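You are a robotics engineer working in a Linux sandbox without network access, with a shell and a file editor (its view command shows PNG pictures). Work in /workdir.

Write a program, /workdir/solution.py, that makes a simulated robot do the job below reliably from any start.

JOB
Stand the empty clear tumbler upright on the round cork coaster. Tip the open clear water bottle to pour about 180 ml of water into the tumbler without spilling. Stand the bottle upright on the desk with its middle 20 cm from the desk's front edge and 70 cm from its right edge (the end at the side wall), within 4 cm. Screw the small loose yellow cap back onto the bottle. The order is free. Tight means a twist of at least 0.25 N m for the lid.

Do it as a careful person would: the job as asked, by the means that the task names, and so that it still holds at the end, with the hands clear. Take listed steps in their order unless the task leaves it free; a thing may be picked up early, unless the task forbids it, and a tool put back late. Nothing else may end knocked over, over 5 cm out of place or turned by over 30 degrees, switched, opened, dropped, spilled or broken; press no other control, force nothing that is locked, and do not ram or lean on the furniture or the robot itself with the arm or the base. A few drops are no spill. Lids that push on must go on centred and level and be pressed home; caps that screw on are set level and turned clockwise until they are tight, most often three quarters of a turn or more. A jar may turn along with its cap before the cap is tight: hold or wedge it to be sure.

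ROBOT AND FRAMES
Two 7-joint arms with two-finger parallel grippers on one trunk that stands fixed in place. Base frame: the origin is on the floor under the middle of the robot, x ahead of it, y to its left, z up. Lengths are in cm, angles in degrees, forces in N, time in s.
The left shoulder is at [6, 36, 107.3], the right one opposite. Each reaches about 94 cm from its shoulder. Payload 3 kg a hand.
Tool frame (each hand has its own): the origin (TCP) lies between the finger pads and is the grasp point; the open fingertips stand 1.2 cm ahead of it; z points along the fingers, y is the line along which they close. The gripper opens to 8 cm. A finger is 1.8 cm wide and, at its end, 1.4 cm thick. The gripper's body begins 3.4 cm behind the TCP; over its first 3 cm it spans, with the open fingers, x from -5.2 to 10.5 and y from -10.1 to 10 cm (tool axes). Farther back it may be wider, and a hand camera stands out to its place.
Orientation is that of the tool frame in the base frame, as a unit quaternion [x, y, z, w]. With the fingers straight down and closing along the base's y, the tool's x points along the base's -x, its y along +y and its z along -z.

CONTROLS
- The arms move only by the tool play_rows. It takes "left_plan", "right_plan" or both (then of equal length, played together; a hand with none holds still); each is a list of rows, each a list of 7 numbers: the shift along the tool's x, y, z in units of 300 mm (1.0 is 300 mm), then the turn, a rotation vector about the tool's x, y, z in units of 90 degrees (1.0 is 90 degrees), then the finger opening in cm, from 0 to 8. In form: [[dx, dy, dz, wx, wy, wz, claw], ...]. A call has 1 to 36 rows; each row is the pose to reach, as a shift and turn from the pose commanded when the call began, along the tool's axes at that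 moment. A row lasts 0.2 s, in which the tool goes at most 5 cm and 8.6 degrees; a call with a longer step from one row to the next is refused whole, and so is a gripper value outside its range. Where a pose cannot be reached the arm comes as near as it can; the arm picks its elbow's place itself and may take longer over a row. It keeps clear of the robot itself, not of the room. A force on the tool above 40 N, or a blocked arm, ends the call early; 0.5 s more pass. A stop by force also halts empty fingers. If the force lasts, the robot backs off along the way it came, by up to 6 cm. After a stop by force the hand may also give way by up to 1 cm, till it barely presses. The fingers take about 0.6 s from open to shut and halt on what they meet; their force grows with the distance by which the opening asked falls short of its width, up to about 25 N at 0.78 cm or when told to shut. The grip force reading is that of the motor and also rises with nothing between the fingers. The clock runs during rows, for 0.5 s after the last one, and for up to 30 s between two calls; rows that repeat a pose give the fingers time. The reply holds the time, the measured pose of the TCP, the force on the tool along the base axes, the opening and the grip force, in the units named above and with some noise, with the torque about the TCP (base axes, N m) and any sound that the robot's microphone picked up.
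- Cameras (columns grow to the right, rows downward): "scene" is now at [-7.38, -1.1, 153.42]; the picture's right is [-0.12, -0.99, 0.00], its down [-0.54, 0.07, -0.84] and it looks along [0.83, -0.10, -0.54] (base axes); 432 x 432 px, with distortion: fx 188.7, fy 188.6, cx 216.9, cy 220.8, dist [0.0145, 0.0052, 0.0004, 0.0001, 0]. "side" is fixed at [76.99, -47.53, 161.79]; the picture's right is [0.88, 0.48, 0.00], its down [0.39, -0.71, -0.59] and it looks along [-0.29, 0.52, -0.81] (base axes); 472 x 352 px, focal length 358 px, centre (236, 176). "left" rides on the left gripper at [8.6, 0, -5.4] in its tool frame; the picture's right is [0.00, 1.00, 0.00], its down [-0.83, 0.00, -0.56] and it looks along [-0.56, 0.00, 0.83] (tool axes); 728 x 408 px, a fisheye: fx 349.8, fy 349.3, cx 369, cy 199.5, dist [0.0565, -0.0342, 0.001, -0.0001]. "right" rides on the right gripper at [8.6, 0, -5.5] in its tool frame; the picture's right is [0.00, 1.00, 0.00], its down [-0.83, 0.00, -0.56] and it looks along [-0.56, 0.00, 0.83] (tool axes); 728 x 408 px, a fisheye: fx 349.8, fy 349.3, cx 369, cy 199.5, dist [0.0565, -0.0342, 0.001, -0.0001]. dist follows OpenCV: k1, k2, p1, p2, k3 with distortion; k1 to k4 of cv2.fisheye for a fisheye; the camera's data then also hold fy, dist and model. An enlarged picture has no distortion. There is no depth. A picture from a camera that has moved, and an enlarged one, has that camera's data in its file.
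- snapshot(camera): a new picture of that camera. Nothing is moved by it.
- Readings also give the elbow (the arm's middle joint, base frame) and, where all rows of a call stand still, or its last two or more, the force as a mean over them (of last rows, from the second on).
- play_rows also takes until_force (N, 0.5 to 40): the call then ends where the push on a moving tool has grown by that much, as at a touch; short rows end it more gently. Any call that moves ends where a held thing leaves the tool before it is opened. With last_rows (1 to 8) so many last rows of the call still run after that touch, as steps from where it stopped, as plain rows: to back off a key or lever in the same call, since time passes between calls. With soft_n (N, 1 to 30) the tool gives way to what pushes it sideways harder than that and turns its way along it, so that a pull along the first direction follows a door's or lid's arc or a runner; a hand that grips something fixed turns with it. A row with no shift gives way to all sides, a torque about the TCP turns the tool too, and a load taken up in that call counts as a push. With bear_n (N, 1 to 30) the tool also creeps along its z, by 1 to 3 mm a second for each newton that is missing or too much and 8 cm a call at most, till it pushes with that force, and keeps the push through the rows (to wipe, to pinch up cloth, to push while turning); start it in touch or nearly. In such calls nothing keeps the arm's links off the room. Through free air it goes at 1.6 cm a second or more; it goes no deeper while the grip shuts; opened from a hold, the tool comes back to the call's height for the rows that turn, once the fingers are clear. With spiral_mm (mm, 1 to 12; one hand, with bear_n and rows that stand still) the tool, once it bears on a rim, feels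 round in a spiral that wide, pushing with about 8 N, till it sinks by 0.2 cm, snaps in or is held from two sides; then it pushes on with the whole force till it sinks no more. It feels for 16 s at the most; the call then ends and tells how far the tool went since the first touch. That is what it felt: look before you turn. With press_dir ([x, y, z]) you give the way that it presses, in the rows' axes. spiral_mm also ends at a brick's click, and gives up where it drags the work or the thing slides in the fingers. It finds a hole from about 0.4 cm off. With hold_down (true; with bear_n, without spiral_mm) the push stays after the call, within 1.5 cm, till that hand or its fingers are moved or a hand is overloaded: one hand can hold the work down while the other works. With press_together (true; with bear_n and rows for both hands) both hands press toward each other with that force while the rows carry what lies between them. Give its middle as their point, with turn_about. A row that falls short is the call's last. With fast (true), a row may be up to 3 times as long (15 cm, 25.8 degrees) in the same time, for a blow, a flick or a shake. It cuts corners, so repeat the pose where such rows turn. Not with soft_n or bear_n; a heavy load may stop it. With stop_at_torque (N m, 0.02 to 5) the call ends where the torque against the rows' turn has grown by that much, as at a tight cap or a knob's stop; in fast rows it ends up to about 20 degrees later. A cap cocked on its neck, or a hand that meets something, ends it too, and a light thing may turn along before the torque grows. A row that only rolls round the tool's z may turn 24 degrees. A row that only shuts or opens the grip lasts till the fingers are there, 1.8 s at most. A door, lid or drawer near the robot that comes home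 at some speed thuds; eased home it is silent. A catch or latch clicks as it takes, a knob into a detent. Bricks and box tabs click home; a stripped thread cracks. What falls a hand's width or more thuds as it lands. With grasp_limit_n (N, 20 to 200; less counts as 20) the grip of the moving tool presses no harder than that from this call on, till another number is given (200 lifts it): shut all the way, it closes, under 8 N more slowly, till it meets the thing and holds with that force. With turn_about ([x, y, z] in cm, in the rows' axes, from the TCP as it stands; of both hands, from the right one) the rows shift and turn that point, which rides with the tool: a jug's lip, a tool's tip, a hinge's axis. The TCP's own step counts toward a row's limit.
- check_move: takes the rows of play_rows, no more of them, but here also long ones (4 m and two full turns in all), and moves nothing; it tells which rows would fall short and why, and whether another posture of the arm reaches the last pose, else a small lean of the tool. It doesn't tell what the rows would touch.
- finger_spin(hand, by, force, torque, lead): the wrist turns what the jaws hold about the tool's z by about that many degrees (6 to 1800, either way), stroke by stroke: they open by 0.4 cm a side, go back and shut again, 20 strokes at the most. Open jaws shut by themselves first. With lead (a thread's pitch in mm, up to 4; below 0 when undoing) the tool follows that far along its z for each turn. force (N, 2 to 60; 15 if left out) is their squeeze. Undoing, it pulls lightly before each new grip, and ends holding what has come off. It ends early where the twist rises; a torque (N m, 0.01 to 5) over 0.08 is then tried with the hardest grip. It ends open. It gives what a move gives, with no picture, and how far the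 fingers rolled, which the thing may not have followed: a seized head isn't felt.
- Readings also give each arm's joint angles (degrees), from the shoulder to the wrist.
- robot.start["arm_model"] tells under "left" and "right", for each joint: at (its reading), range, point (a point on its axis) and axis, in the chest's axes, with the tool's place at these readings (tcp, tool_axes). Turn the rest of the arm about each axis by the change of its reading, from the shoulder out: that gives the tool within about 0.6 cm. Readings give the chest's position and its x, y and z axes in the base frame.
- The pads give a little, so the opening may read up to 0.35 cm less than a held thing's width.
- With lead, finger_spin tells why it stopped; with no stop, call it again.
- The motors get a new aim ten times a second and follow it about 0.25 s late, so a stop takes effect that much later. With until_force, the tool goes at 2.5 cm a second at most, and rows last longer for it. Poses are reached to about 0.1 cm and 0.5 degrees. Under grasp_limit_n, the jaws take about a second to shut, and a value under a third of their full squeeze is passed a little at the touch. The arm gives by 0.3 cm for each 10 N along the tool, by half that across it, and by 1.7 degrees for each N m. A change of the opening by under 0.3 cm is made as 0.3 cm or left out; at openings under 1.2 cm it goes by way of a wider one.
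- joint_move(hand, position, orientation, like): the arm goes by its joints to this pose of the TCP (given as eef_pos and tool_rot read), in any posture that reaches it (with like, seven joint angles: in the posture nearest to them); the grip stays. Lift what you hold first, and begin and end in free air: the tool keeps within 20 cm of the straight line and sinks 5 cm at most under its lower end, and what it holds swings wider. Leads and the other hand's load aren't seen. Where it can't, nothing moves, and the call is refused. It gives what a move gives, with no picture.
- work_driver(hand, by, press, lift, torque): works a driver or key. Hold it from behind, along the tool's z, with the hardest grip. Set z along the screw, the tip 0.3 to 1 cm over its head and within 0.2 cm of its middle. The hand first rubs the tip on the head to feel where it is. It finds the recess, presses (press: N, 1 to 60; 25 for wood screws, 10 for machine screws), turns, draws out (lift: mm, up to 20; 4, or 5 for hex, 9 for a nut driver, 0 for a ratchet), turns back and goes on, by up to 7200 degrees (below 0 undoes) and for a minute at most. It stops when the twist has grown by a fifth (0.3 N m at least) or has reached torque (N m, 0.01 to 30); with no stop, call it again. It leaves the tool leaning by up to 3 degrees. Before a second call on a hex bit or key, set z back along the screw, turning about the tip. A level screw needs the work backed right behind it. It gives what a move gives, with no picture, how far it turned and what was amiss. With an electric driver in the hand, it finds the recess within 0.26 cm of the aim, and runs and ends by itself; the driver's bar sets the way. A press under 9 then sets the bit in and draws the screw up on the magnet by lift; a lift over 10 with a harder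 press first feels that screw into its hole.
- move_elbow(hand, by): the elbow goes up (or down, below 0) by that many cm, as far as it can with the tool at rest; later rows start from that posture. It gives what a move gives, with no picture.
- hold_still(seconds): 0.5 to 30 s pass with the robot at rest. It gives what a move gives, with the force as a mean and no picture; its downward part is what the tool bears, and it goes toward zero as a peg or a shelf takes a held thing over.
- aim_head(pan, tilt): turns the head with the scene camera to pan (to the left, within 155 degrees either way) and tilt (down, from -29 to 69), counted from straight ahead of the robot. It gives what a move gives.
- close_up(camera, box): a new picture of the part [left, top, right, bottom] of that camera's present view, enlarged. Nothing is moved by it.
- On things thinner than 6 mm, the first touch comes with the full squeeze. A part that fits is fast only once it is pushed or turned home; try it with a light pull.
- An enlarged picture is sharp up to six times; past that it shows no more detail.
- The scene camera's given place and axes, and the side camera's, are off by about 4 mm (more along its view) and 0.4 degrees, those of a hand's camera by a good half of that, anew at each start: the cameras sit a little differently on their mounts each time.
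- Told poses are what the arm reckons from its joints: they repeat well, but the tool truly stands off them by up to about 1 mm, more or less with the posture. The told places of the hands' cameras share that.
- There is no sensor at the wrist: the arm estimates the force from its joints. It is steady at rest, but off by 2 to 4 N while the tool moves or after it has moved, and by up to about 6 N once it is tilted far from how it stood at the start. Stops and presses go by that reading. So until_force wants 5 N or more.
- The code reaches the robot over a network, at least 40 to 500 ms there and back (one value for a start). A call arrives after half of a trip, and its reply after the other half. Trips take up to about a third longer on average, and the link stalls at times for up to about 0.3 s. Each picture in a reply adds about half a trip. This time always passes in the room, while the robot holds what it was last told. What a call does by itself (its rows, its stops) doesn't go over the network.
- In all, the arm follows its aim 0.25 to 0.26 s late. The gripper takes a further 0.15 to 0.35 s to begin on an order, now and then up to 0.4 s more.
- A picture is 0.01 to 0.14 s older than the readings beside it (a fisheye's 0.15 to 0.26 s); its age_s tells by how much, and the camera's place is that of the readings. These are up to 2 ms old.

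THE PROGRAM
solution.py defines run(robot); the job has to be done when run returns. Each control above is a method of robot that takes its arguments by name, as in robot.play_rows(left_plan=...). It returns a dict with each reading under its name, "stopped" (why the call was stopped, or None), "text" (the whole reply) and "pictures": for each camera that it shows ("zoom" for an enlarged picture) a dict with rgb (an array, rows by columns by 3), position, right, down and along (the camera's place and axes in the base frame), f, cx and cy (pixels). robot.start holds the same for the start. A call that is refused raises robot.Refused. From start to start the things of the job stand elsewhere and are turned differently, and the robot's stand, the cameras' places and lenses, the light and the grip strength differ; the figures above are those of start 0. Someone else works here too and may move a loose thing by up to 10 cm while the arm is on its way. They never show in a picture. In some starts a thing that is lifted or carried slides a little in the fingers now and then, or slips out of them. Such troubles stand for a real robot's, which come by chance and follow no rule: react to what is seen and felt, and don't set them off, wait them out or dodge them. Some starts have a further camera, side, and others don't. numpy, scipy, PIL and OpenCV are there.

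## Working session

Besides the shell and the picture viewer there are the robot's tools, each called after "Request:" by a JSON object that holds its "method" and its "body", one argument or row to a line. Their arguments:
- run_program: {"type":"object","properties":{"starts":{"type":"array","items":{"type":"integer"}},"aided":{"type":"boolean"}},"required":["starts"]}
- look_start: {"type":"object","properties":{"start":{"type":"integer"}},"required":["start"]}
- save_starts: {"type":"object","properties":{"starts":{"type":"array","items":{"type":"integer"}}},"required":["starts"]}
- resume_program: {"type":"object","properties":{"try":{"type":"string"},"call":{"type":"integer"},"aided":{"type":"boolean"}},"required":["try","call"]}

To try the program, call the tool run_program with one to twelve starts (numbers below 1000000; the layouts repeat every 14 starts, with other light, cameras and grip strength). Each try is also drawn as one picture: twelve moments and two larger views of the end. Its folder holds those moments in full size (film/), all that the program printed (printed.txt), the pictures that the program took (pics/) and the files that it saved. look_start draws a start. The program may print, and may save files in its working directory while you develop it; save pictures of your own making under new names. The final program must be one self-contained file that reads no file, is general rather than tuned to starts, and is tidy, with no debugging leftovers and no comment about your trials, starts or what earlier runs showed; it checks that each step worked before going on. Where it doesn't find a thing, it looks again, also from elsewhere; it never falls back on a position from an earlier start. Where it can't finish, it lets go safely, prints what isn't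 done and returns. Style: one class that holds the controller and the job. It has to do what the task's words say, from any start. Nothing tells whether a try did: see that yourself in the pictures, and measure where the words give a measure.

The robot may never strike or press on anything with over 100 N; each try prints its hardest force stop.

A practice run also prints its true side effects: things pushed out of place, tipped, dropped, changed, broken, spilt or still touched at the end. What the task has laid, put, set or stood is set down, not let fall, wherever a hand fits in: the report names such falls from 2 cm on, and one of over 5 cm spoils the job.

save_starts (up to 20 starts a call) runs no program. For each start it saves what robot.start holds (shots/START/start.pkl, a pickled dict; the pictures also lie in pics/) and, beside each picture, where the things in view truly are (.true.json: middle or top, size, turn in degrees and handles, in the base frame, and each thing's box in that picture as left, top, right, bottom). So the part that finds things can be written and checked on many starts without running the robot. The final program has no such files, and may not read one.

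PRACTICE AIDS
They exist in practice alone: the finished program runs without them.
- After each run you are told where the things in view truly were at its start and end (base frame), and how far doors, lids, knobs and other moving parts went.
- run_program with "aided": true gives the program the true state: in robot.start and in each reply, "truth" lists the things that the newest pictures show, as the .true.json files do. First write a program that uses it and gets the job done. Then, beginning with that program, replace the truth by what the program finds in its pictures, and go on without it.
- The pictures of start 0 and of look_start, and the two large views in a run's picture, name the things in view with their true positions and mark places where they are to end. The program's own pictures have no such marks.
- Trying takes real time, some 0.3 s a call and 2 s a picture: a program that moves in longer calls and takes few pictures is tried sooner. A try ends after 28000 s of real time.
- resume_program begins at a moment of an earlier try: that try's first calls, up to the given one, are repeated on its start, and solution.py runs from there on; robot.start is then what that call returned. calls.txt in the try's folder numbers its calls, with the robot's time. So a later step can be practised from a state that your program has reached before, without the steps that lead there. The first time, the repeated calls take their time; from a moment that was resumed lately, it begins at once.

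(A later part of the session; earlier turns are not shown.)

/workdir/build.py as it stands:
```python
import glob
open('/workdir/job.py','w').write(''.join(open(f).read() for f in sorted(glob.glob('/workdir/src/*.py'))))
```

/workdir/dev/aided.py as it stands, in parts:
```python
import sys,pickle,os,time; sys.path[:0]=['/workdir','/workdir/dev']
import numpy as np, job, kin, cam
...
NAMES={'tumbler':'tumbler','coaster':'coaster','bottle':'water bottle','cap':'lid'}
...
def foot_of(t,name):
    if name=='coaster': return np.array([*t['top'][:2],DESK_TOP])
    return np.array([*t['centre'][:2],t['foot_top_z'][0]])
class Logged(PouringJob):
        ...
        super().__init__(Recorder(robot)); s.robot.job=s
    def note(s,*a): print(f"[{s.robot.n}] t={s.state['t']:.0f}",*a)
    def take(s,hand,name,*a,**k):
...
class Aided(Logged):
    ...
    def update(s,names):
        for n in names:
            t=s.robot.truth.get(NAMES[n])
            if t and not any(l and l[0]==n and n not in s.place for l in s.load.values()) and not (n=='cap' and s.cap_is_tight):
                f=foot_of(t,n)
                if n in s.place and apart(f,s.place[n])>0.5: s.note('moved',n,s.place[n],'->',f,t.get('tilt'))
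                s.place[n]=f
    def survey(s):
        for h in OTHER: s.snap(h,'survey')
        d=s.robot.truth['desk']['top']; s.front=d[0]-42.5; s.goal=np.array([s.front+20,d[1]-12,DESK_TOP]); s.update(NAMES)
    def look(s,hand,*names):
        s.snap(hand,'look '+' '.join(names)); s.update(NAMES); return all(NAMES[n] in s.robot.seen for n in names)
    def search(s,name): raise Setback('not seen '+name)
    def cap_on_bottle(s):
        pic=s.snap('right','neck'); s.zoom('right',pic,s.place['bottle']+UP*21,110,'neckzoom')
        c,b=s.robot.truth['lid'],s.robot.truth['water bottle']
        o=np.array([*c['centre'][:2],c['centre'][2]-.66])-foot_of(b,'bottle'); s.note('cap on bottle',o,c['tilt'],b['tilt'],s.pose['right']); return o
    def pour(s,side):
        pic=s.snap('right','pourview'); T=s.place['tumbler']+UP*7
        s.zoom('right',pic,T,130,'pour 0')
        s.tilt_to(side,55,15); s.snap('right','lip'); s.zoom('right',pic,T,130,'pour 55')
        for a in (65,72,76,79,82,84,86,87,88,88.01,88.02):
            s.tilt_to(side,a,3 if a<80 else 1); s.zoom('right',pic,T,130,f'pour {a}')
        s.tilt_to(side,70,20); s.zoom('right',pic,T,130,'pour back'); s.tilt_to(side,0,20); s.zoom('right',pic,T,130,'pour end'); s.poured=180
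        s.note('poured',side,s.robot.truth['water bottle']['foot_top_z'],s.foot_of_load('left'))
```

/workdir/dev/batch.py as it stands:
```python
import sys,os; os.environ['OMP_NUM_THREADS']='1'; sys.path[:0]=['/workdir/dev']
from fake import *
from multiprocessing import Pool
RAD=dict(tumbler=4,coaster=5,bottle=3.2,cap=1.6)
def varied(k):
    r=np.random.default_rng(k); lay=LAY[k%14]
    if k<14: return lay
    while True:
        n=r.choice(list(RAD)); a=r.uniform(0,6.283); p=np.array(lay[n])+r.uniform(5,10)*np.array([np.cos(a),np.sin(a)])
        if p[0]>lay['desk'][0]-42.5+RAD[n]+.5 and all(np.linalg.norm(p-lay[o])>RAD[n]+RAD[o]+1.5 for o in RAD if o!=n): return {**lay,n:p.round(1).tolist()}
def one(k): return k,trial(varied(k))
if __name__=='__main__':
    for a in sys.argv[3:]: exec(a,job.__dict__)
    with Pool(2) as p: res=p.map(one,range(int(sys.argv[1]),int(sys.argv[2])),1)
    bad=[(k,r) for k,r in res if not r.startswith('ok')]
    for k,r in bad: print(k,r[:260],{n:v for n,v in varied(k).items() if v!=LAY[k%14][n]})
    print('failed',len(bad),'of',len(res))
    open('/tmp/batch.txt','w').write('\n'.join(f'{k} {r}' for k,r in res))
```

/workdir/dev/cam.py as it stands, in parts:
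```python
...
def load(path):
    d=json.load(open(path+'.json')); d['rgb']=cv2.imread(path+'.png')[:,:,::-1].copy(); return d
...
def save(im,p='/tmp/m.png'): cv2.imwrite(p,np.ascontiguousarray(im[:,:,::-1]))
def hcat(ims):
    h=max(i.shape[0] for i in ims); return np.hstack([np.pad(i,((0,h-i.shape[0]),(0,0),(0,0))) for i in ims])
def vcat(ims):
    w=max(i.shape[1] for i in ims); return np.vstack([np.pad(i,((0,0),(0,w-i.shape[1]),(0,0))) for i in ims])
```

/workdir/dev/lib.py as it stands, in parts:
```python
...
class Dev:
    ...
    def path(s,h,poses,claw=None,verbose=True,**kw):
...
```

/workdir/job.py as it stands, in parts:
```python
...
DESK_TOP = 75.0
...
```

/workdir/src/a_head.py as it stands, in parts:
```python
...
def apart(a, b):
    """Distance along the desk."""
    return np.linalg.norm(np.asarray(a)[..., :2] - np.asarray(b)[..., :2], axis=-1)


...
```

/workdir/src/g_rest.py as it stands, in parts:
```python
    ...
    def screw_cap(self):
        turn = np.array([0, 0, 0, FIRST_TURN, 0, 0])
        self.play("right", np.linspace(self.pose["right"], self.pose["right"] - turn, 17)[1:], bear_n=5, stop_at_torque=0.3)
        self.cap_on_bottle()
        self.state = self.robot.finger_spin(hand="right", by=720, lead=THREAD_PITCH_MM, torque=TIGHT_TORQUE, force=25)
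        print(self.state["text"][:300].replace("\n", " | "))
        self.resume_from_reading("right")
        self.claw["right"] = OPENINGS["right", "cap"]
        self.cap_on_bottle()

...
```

```bash
cd /workdir; sed -i "s/return np.array(\[\*t\['top'\]\[:2\],DESK_TOP\])/return np.array([*t.get('top',t.get('centre'))[:2],DESK_TOP])/" dev/aided.py; grep -n "coaster'" dev/aided.py | head -3
```

```text
5:NAMES={'tumbler':'tumbler','coaster':'coaster','bottle':'water bottle','cap':'lid'}
24:    if name=='coaster': return np.array([*t.get('top',t.get('centre'))[:2],DESK_TOP])
```

Request:
{"method": "run_program", "body": {
  "starts": [0],
  "aided": true
}}

```text
start 0: the program ran to its end; ended at 314 s after 188 calls; force stops 0; side effects: vacuum was pushed out of place; picture: runs/014_start0/film.png
truly, at the start (base frame, cm): tumbler middle [62.1, -23.7, 79.6], turned -44.0 degrees; coaster top [76.8, 1.3, 75.6], turned -92.0 degrees; water bottle middle [71.5, 17.8, 85.6], turned -5.0 degrees; desk top [100.5, 3.0, 75.0], turned -90.0 degrees; lid middle [67.2, 8.0, 75.6], turned -90.0 degrees
truly, at the end (base frame, cm): tumbler middle [76.3, 1.5, 80.2], turned -44.0 degrees; coaster top [76.9, 1.3, 75.6], turned -92.0 degrees; water bottle middle [78.0, -9.0, 85.6], turned -6.0 degrees; desk top [100.5, 3.0, 75.0], turned -90.0 degrees; lid middle [78.0, -9.0, 96.0], turned 47.0 degrees
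truly, parts that move: desk left drawer slides from 0 (shut) to 380 (open) mm: 0 at the start, 0 to 0 on the way, 0 at the end; desk right drawer slides from 0 (shut) to 380 (open) mm: 0 at the start, 0 to 0 on the way, 0 at the end; hand vacuum power button slides from 0 (shut) to 2 (open) mm: -0 at the start, -0 to -0 on the way, -0 at the end; desk fan speed dial turns from 0 (shut) to 120 (open) degrees: 0 at the start, 0 to 0 on the way, 0 at the end; desk fan vanes turns from 0 (shut) to 180 (open) degrees: 0 at the start, 0 to 0 on the way, 0 at the end
[12] t=18 took right cap [67.2   8.   76.51 80.   12.    0.  ] 3.07
  [14] t=23 play_rows stopped: stopped in row 11 (right hand): the held thing left the tool; the commanded pose is now the measured one
Setback: stopped in row 11 (right hand): the held thing left the tool; the commanded pose is now the measured one
[23] t=38 moved cap [67.2  8.  75. ] -> [75.5 -5.3 75. ] 0
[32] t=50 took right cap [75.5  -5.3  76.35 80.    0.    0.  ] 3.11
  [34] t=54 play_rows stopped: stopped in row 6 (right hand): the held thing left the tool; the commanded pose is now the measured one
Setback: stopped in row 6 (right hand): the held thing left the tool; the commanded pose is now the measured one
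[43] t=68 moved cap [75.5 -5.3 75. ] -> [ 78.7 -12.7  75. ] 0
[52] t=80 took right cap [ 78.7  -12.7   76.35  80.     0.     0.  ] 3.07
[57] t=94 down right [ 72.03 -36.    74.97] 3.07
[69] t=111 took right tumbler [ 58.44 -23.05  82.1   80.     0.     0.  ] 0.44
[76] t=122 down right [76.85  1.36 75.83] 0.41
[80] t=128 moved tumbler [76.85  1.36 75.6 ] -> [76.3  1.5 75.6] 0
[92] t=149 took left bottle [ 71.17  18.03  83.   -35.    90.   180.  ] 6.1
[127] t=197 poured (-40, 1) [76.9, 98.2] [84.1  10.81 77.26]
[131] t=208 down left [68.04 10.   75.27] 6.07
[141] t=225 took right cap [ 72.   -36.    76.35  10.     0.     0.  ] 3.11
[146] t=233 cap on bottle [ 0.    0.   23.14] 0 0 [68.02 10.02 99.66 40.    0.    0.  ]
[149] t=235 cap on bottle [ 0.    0.   22.14] 0 0 [68.02 10.02 98.62 40.    0.    0.  ]
[153] t=239 cap on bottle [ 0.    0.   20.64] 0 0 [68.02 10.02 96.83 40.    0.    0.  ]
[155] t=239 cap on bottle [ 0.    0.   20.64] 0 0 [68.02 10.02 96.83 40.    0.    0.  ]
[158] t=244 cap on bottle [ 0.    0.   20.54] 0 0 [ 68.03   9.99  96.92 -60.     0.     0.  ]
  [159] t=270 finger_spin stopped: the twist at the wrist rose to the torque asked for
t: 269.6 | left_eef_pos: [67.8, 10.28, 83.31] | left_tool_rot: [0.663, -0.241, 0.666, 0.242] | left_wrist_force: [2.3, 2.5, 0.9] | left_mean force: [2.16, 2.24, 0.9] | left_wrist_torque: [-0.5, -1.06, -0.67] | left_opening: 6.07 | left_finger_force: 24.6 | left_joint angles: [-35.0, 62.3, 50.2, 115.6, 136.6, 50.4, 
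[161] t=270 cap on bottle [ 0.   -0.1  20.34] 0 0 [68.06  9.99 96.75 10.33  0.    0.  ]
[176] t=295 took right bottle [68.   10.1  95.78 10.   12.    0.  ] 3.11
[181] t=306 down right [78.02 -8.94 75.  ] 3.11
Done, with 180 ml
```

View /workdir/runs/014_start0/film.png

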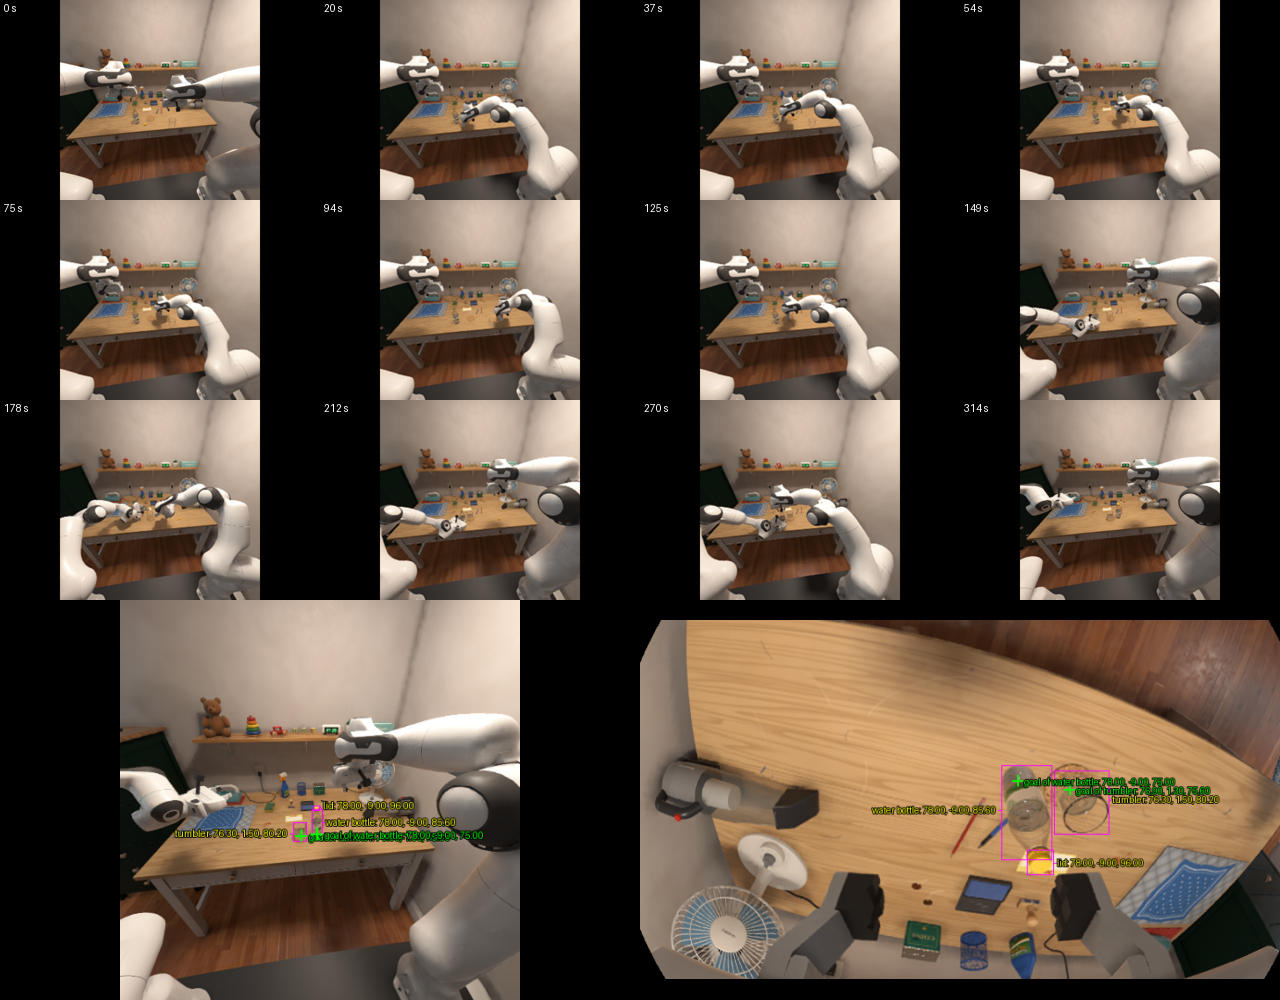

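```bash
cd /workdir; ls runs/014_start0 runs/014_start0/film | tr '\n' ' '; python3 - <<'E'
import json
for c in ('right','scene'):
  for t in json.load(open(f'shots/0/pics/000_{c}.true.json'))['things']: print(c,t['name'],t.get('centre',t.get('top')),t.get('size'),t.get('yaw'))
E
```

```text
runs/014_start0: calls.txt film film.png pics printed.txt rec_003.pkl rec_004.pkl rec_007.pkl rec_009.pkl rec_019.pkl rec_020.pkl rec_023.pkl rec_027.pkl rec_029.pkl rec_039.pkl rec_040.pkl rec_043.pkl rec_047.pkl rec_049.pkl rec_061.pkl rec_064.pkl rec_066.pkl rec_071.pkl rec_073.pkl rec_080.pkl rec_082.pkl rec_087.pkl rec_089.pkl rec_094.pkl rec_097.pkl rec_098.pkl rec_100.pkl rec_101.pkl rec_103.pkl rec_105.pkl rec_107.pkl rec_109.pkl rec_111.pkl rec_113.pkl rec_115.pkl rec_117.pkl rec_119.pkl rec_121.pkl rec_123.pkl rec_125.pkl rec_127.pkl rec_136.pkl rec_138.pkl rec_145.pkl rec_146.pkl rec_148.pkl rec_149.pkl rec_152.pkl rec_153.pkl rec_154.pkl rec_155.pkl rec_157.pkl rec_158.pkl rec_160.pkl rec_161.pkl rec_171.pkl rec_173.pkl rec_185.pkl rec_187.pkl rec_188.pkl solution.py  runs/014_start0/film: 00_0s.png 01_20s.png 02_37s.png 03_54s.png 04_75s.png 05_94s.png 06_125s.png 07_149s.png 08_178s.png 09_212s.png 10_270s.png 11_314s.png right tumbler [62.1, -23.7, 79.6] [8.0, 7.8, 9.2] -44.0
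right coaster [76.8, 1.3, 75.6] [8.0, 8.0] -92.0
right water bottle [71.5, 17.8, 85.6] [6.4, 6.4, 21.3] -5.0
right desk [100.5, 3.0, 75.0] [160.0, 81.0] -90.0
right lid [67.2, 8.0, 75.6] [3.2, 3.2, 1.3] -90.0
scene tumbler [62.1, -23.7, 79.6] [8.0, 7.8, 9.2] -44.0
scene coaster [76.8, 1.3, 75.6] [8.0, 8.0] -92.0
scene water bottle [71.5, 17.8, 85.6] [6.4, 6.4, 21.3] -5.0
scene desk [100.5, 3.0, 75.0] [160.0, 81.0] -90.0
scene lid [67.2, 8.0, 75.6] [3.2, 3.2, 1.3] -90.0
```

```bash
cd /workdir; cat > dev/rec.py <<'E'
import sys,glob,pickle; sys.path[:0]=['/workdir','/workdir/dev']
import numpy as np, cv2
from cam import *
np.set_printoptions(precision=2,suppress=True,linewidth=200)
def rec(f):
    d=pickle.load(open(f,'rb')); d['pic']['rgb']=cv2.imdecode(d['png'],1)[:,:,::-1].copy(); d['file']=f; d['n']=int(f[-7:-4]); return d
def recs(pat,tag=None):
    out=[]
    for f in sorted(glob.glob(f'/workdir/runs/{pat}*/rec_*.pkl')):
        t=pickle.load(open(f,'rb'))['tag']
        if tag is None or (tag(t) if callable(tag) else t.startswith(tag)): out.append(rec(f))
    return out
def label(im,t):
    im=np.ascontiguousarray(im); cv2.putText(im,t,(4,14),0,.5,(0,255,255),1); return im
def sheet(ims,cols): return vcat([hcat(ims[i:i+cols]) for i in range(0,len(ims),cols)])
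def foot(d,n):
    t=d['truth'][n]
    return np.array([*t.get('top',t.get('centre'))[:2],75. if n=='coaster' else t['foot_top_z'][0]])
E
python3 - <<'E'
import sys; sys.path.insert(0,'/workdir/dev')
from rec import *
R=recs('014',lambda t:t.startswith(('look','survey')))
save(sheet([label(cv2.resize(d['pic']['rgb'],None,fx=.55,fy=.55,interpolation=cv2.INTER_AREA),f"{d['n']} {d['camera']} {d['tag']}") for d in R],5))
E
```

```text
(no output)
```

View /tmp/m.png

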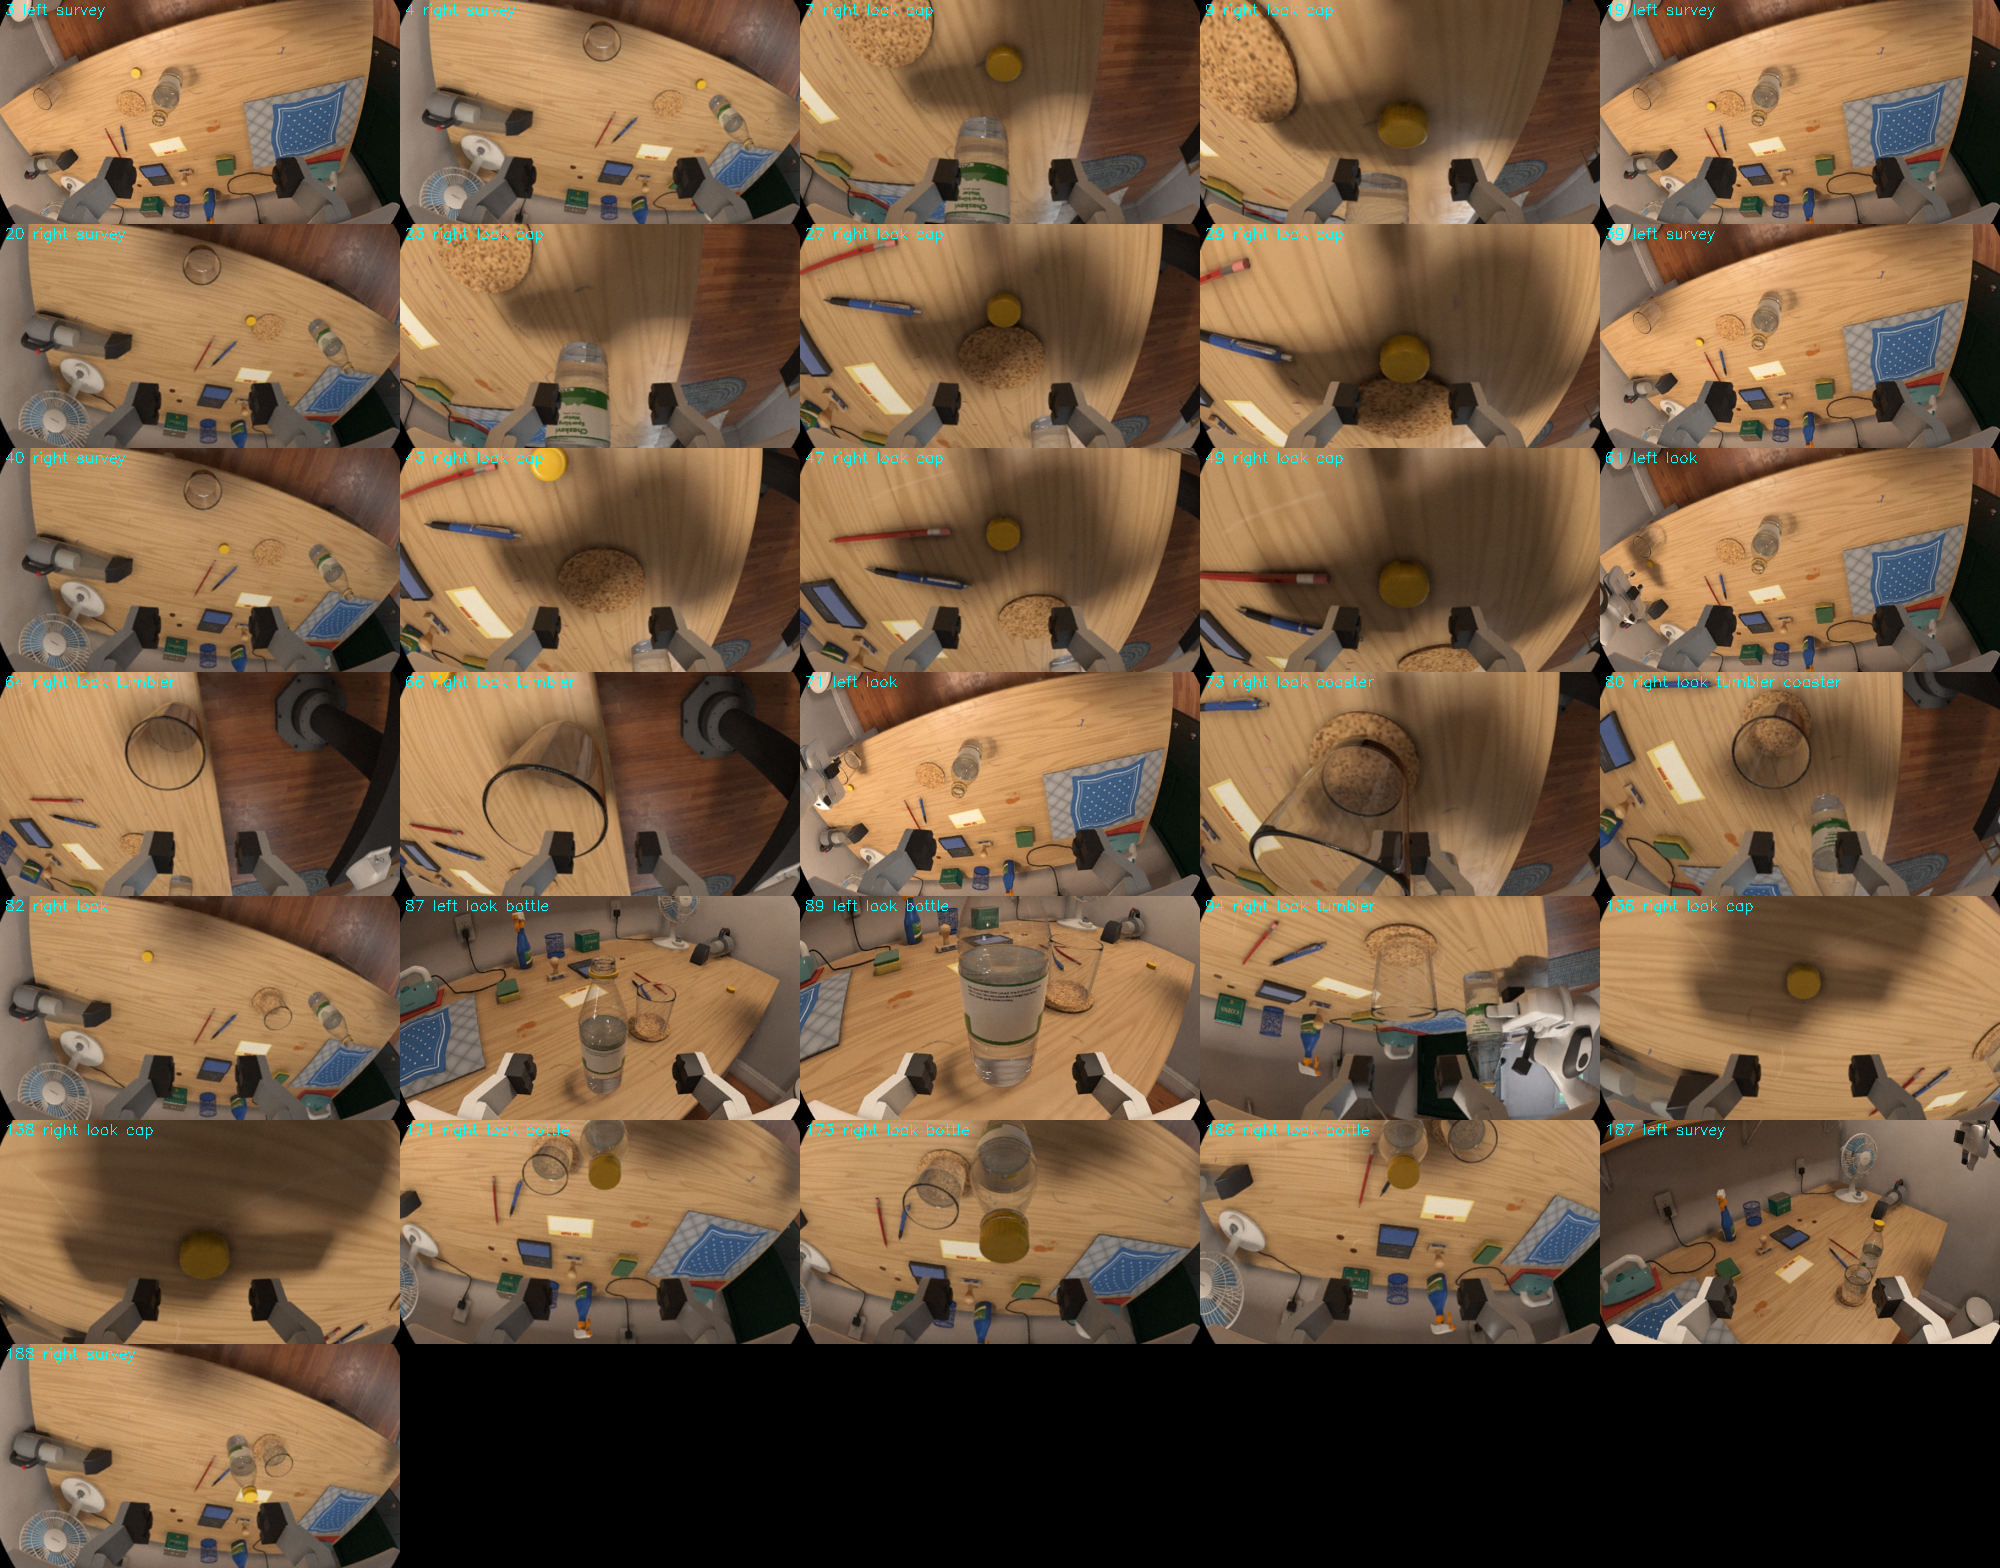

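```bash
cd /workdir; python3 - <<'E'
import sys; sys.path.insert(0,'/workdir/dev')
from rec import *
R=recs('014','pour ')
save(sheet([label(cv2.resize(d['pic']['rgb'][::-1,::-1],(480,480),interpolation=cv2.INTER_AREA),f"{d['n']} {d['tag']}") for d in R[1:2]+R[4:]],4))
R=recs('014','neckzoom')
save(sheet([label(cv2.resize(d['pic']['rgb'][::-1,::-1],(600,600),interpolation=cv2.INTER_AREA),f"{d['n']} {d['tag']}") for d in R],3),'/tmp/n.png')
E
```

```text
(no output)
```

View /tmp/m.png

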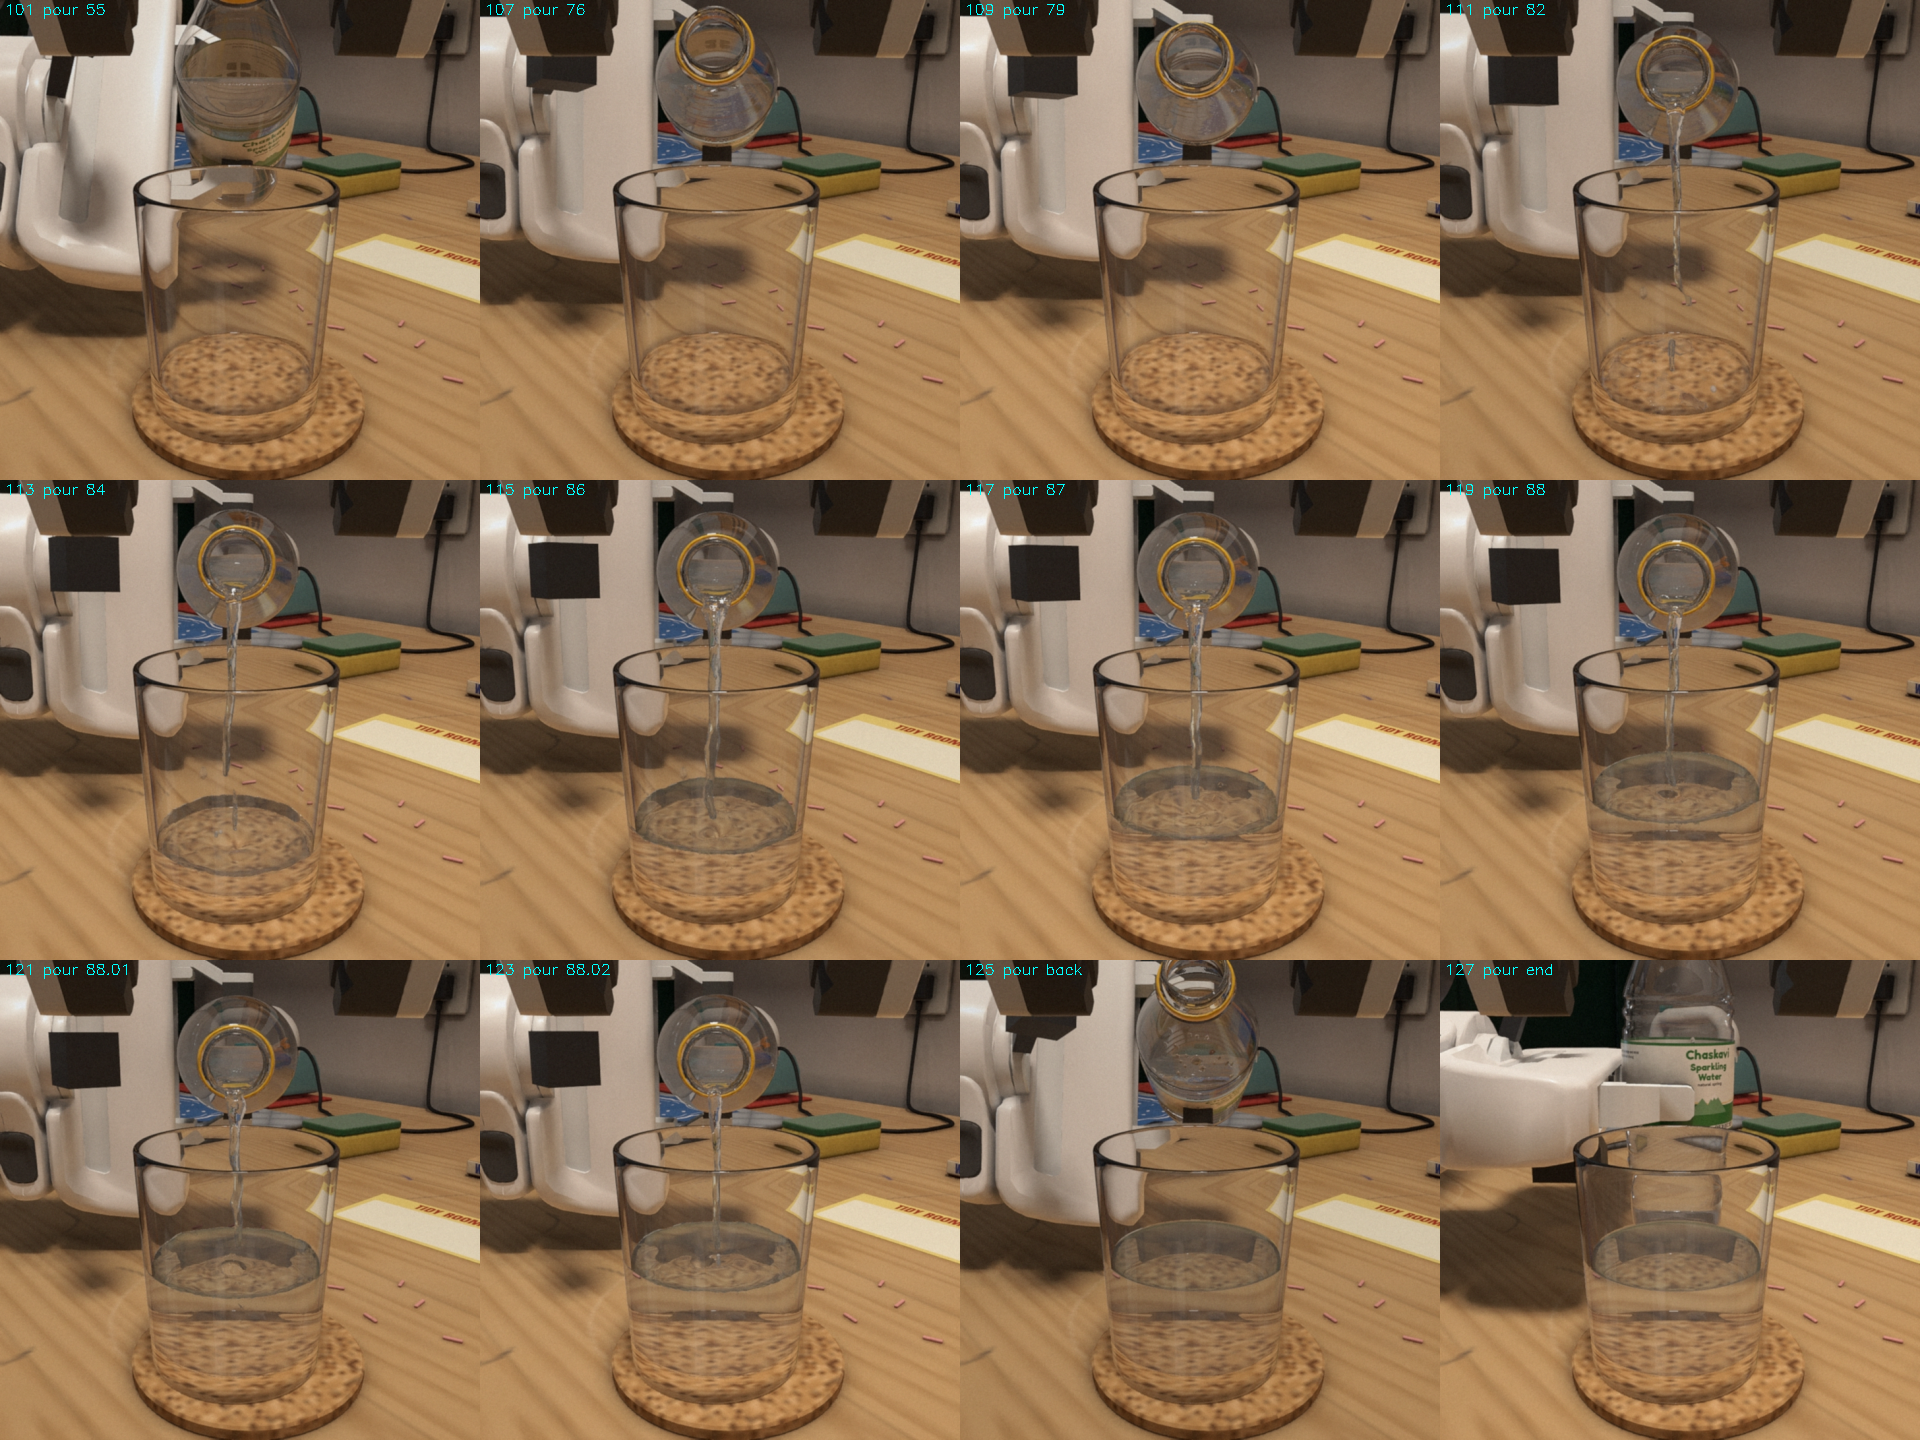

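View /tmp/n.png

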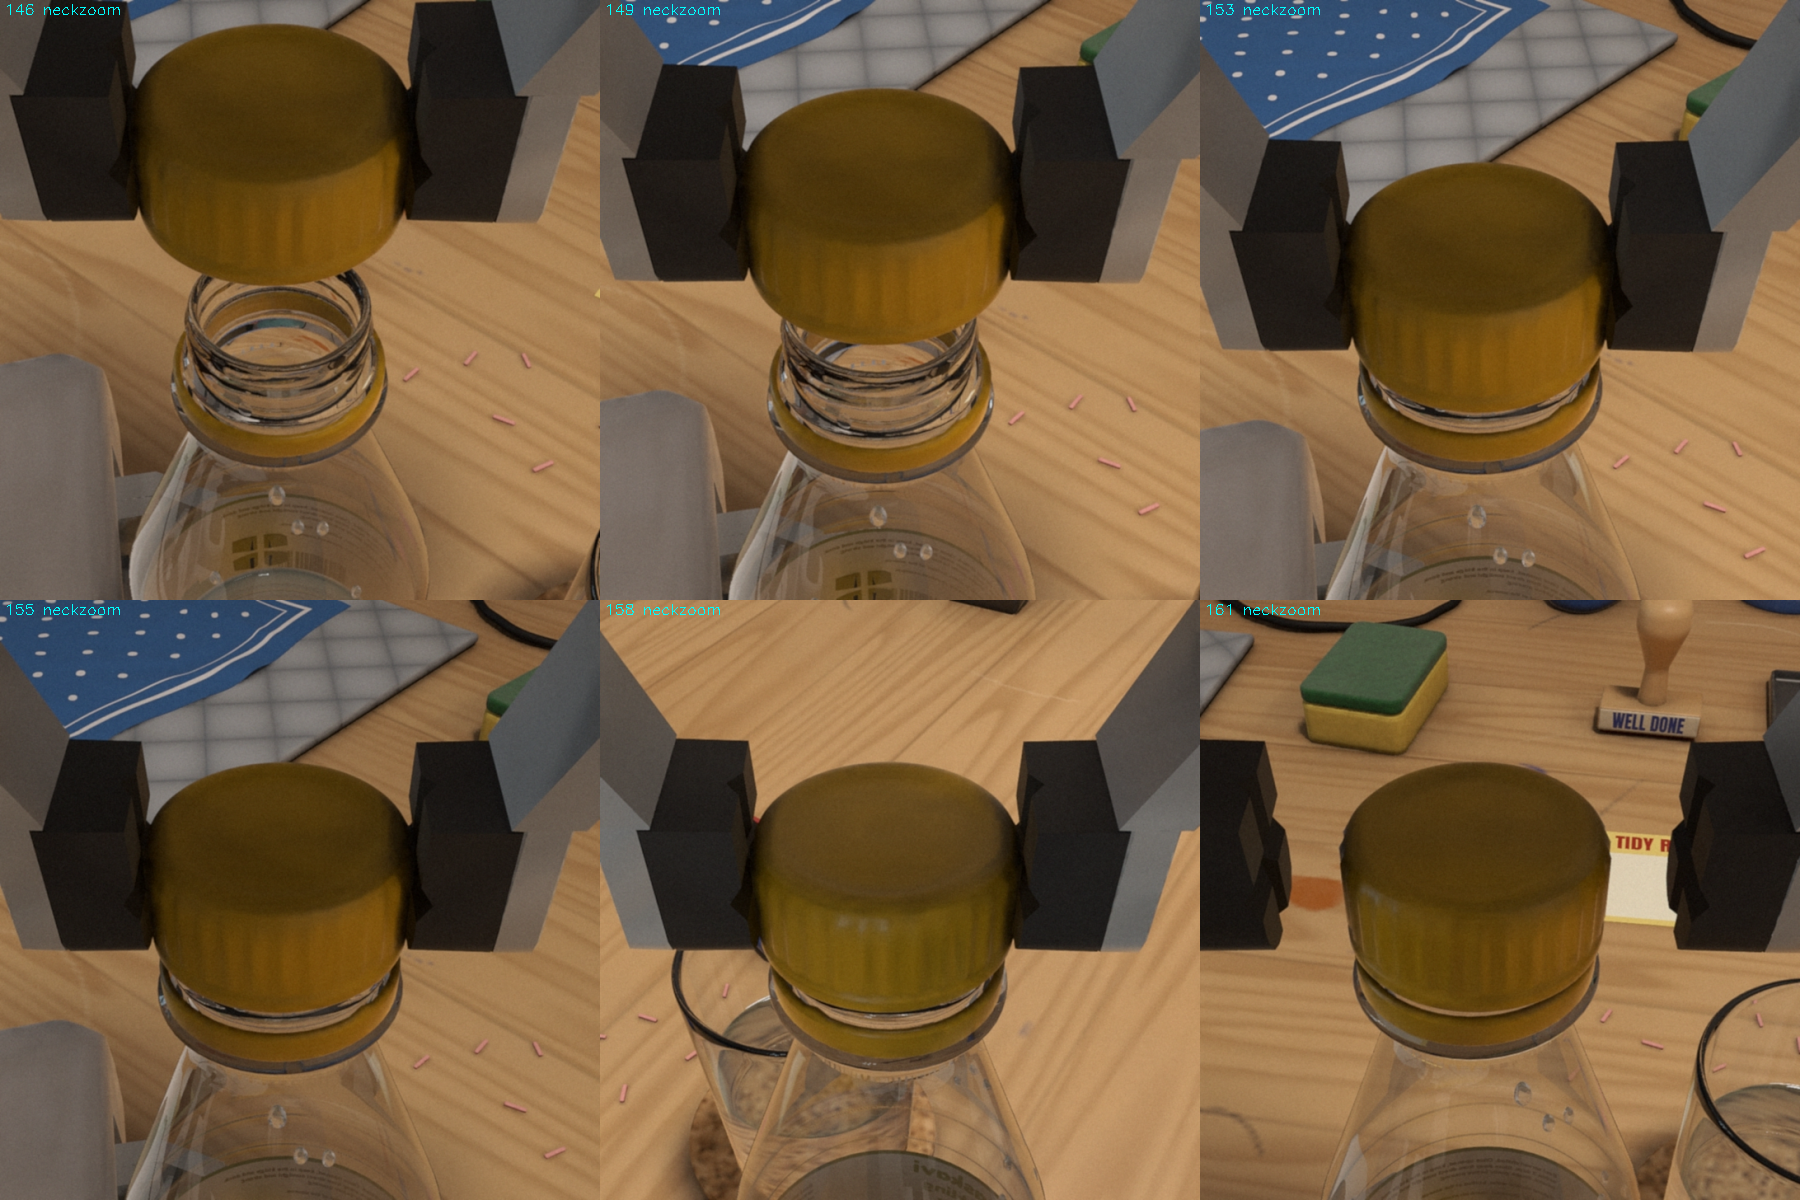

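```bash
cd /workdir; python3 - <<'E'
p='dev/aided.py'; s=open(p).read()
s=s.replace('''s.goal=np.array([s.front+20,d[1]-12,DESK_TOP]); s.update(NAMES)''','''s.goal=np.array([s.front+20,d[1]-12,DESK_TOP]); s.update(NAMES)
        if 'cap' not in s.place and not s.cap_is_tight:
            import fake
            l=min(fake.LAY,key=lambda l:apart(l['bottle'],s.place['bottle'])); s.place['cap']=np.array([*l['cap'],75.])''')
s=s.replace('''print(f"[{s.robot.n}] t={s.state['t']:.0f}",*a)''','''print(f"[{s.robot.n}] t={s.state['t']:.0f} w={time.time()-T0:.0f}",*a)''').replace("NAMES={","T0=time.time()\nNAMES={",1)
s=s.replace("(65,72,76,79,82,84,86,87,88,88.01,88.02)","(72,77,80,82,84,86,87,88,88.01)")
s=s.replace("; s.note('cap on bottle',o,c['tilt'],b['tilt'],s.pose['right'])","; s.note('cap on bottle',o,c['tilt'],b['tilt'])")
open(p,'w').write(s)
p='src/g_rest.py'; s=open(p).read()
s=s.replace('''print(self.state["text"][:300].replace("\\n", " | "))''','''print(self.state["text"][-130:].replace("\\n", " | "))''')
open(p,'w').write(s)
E
python3 build.py
```

```text
(no output)
```

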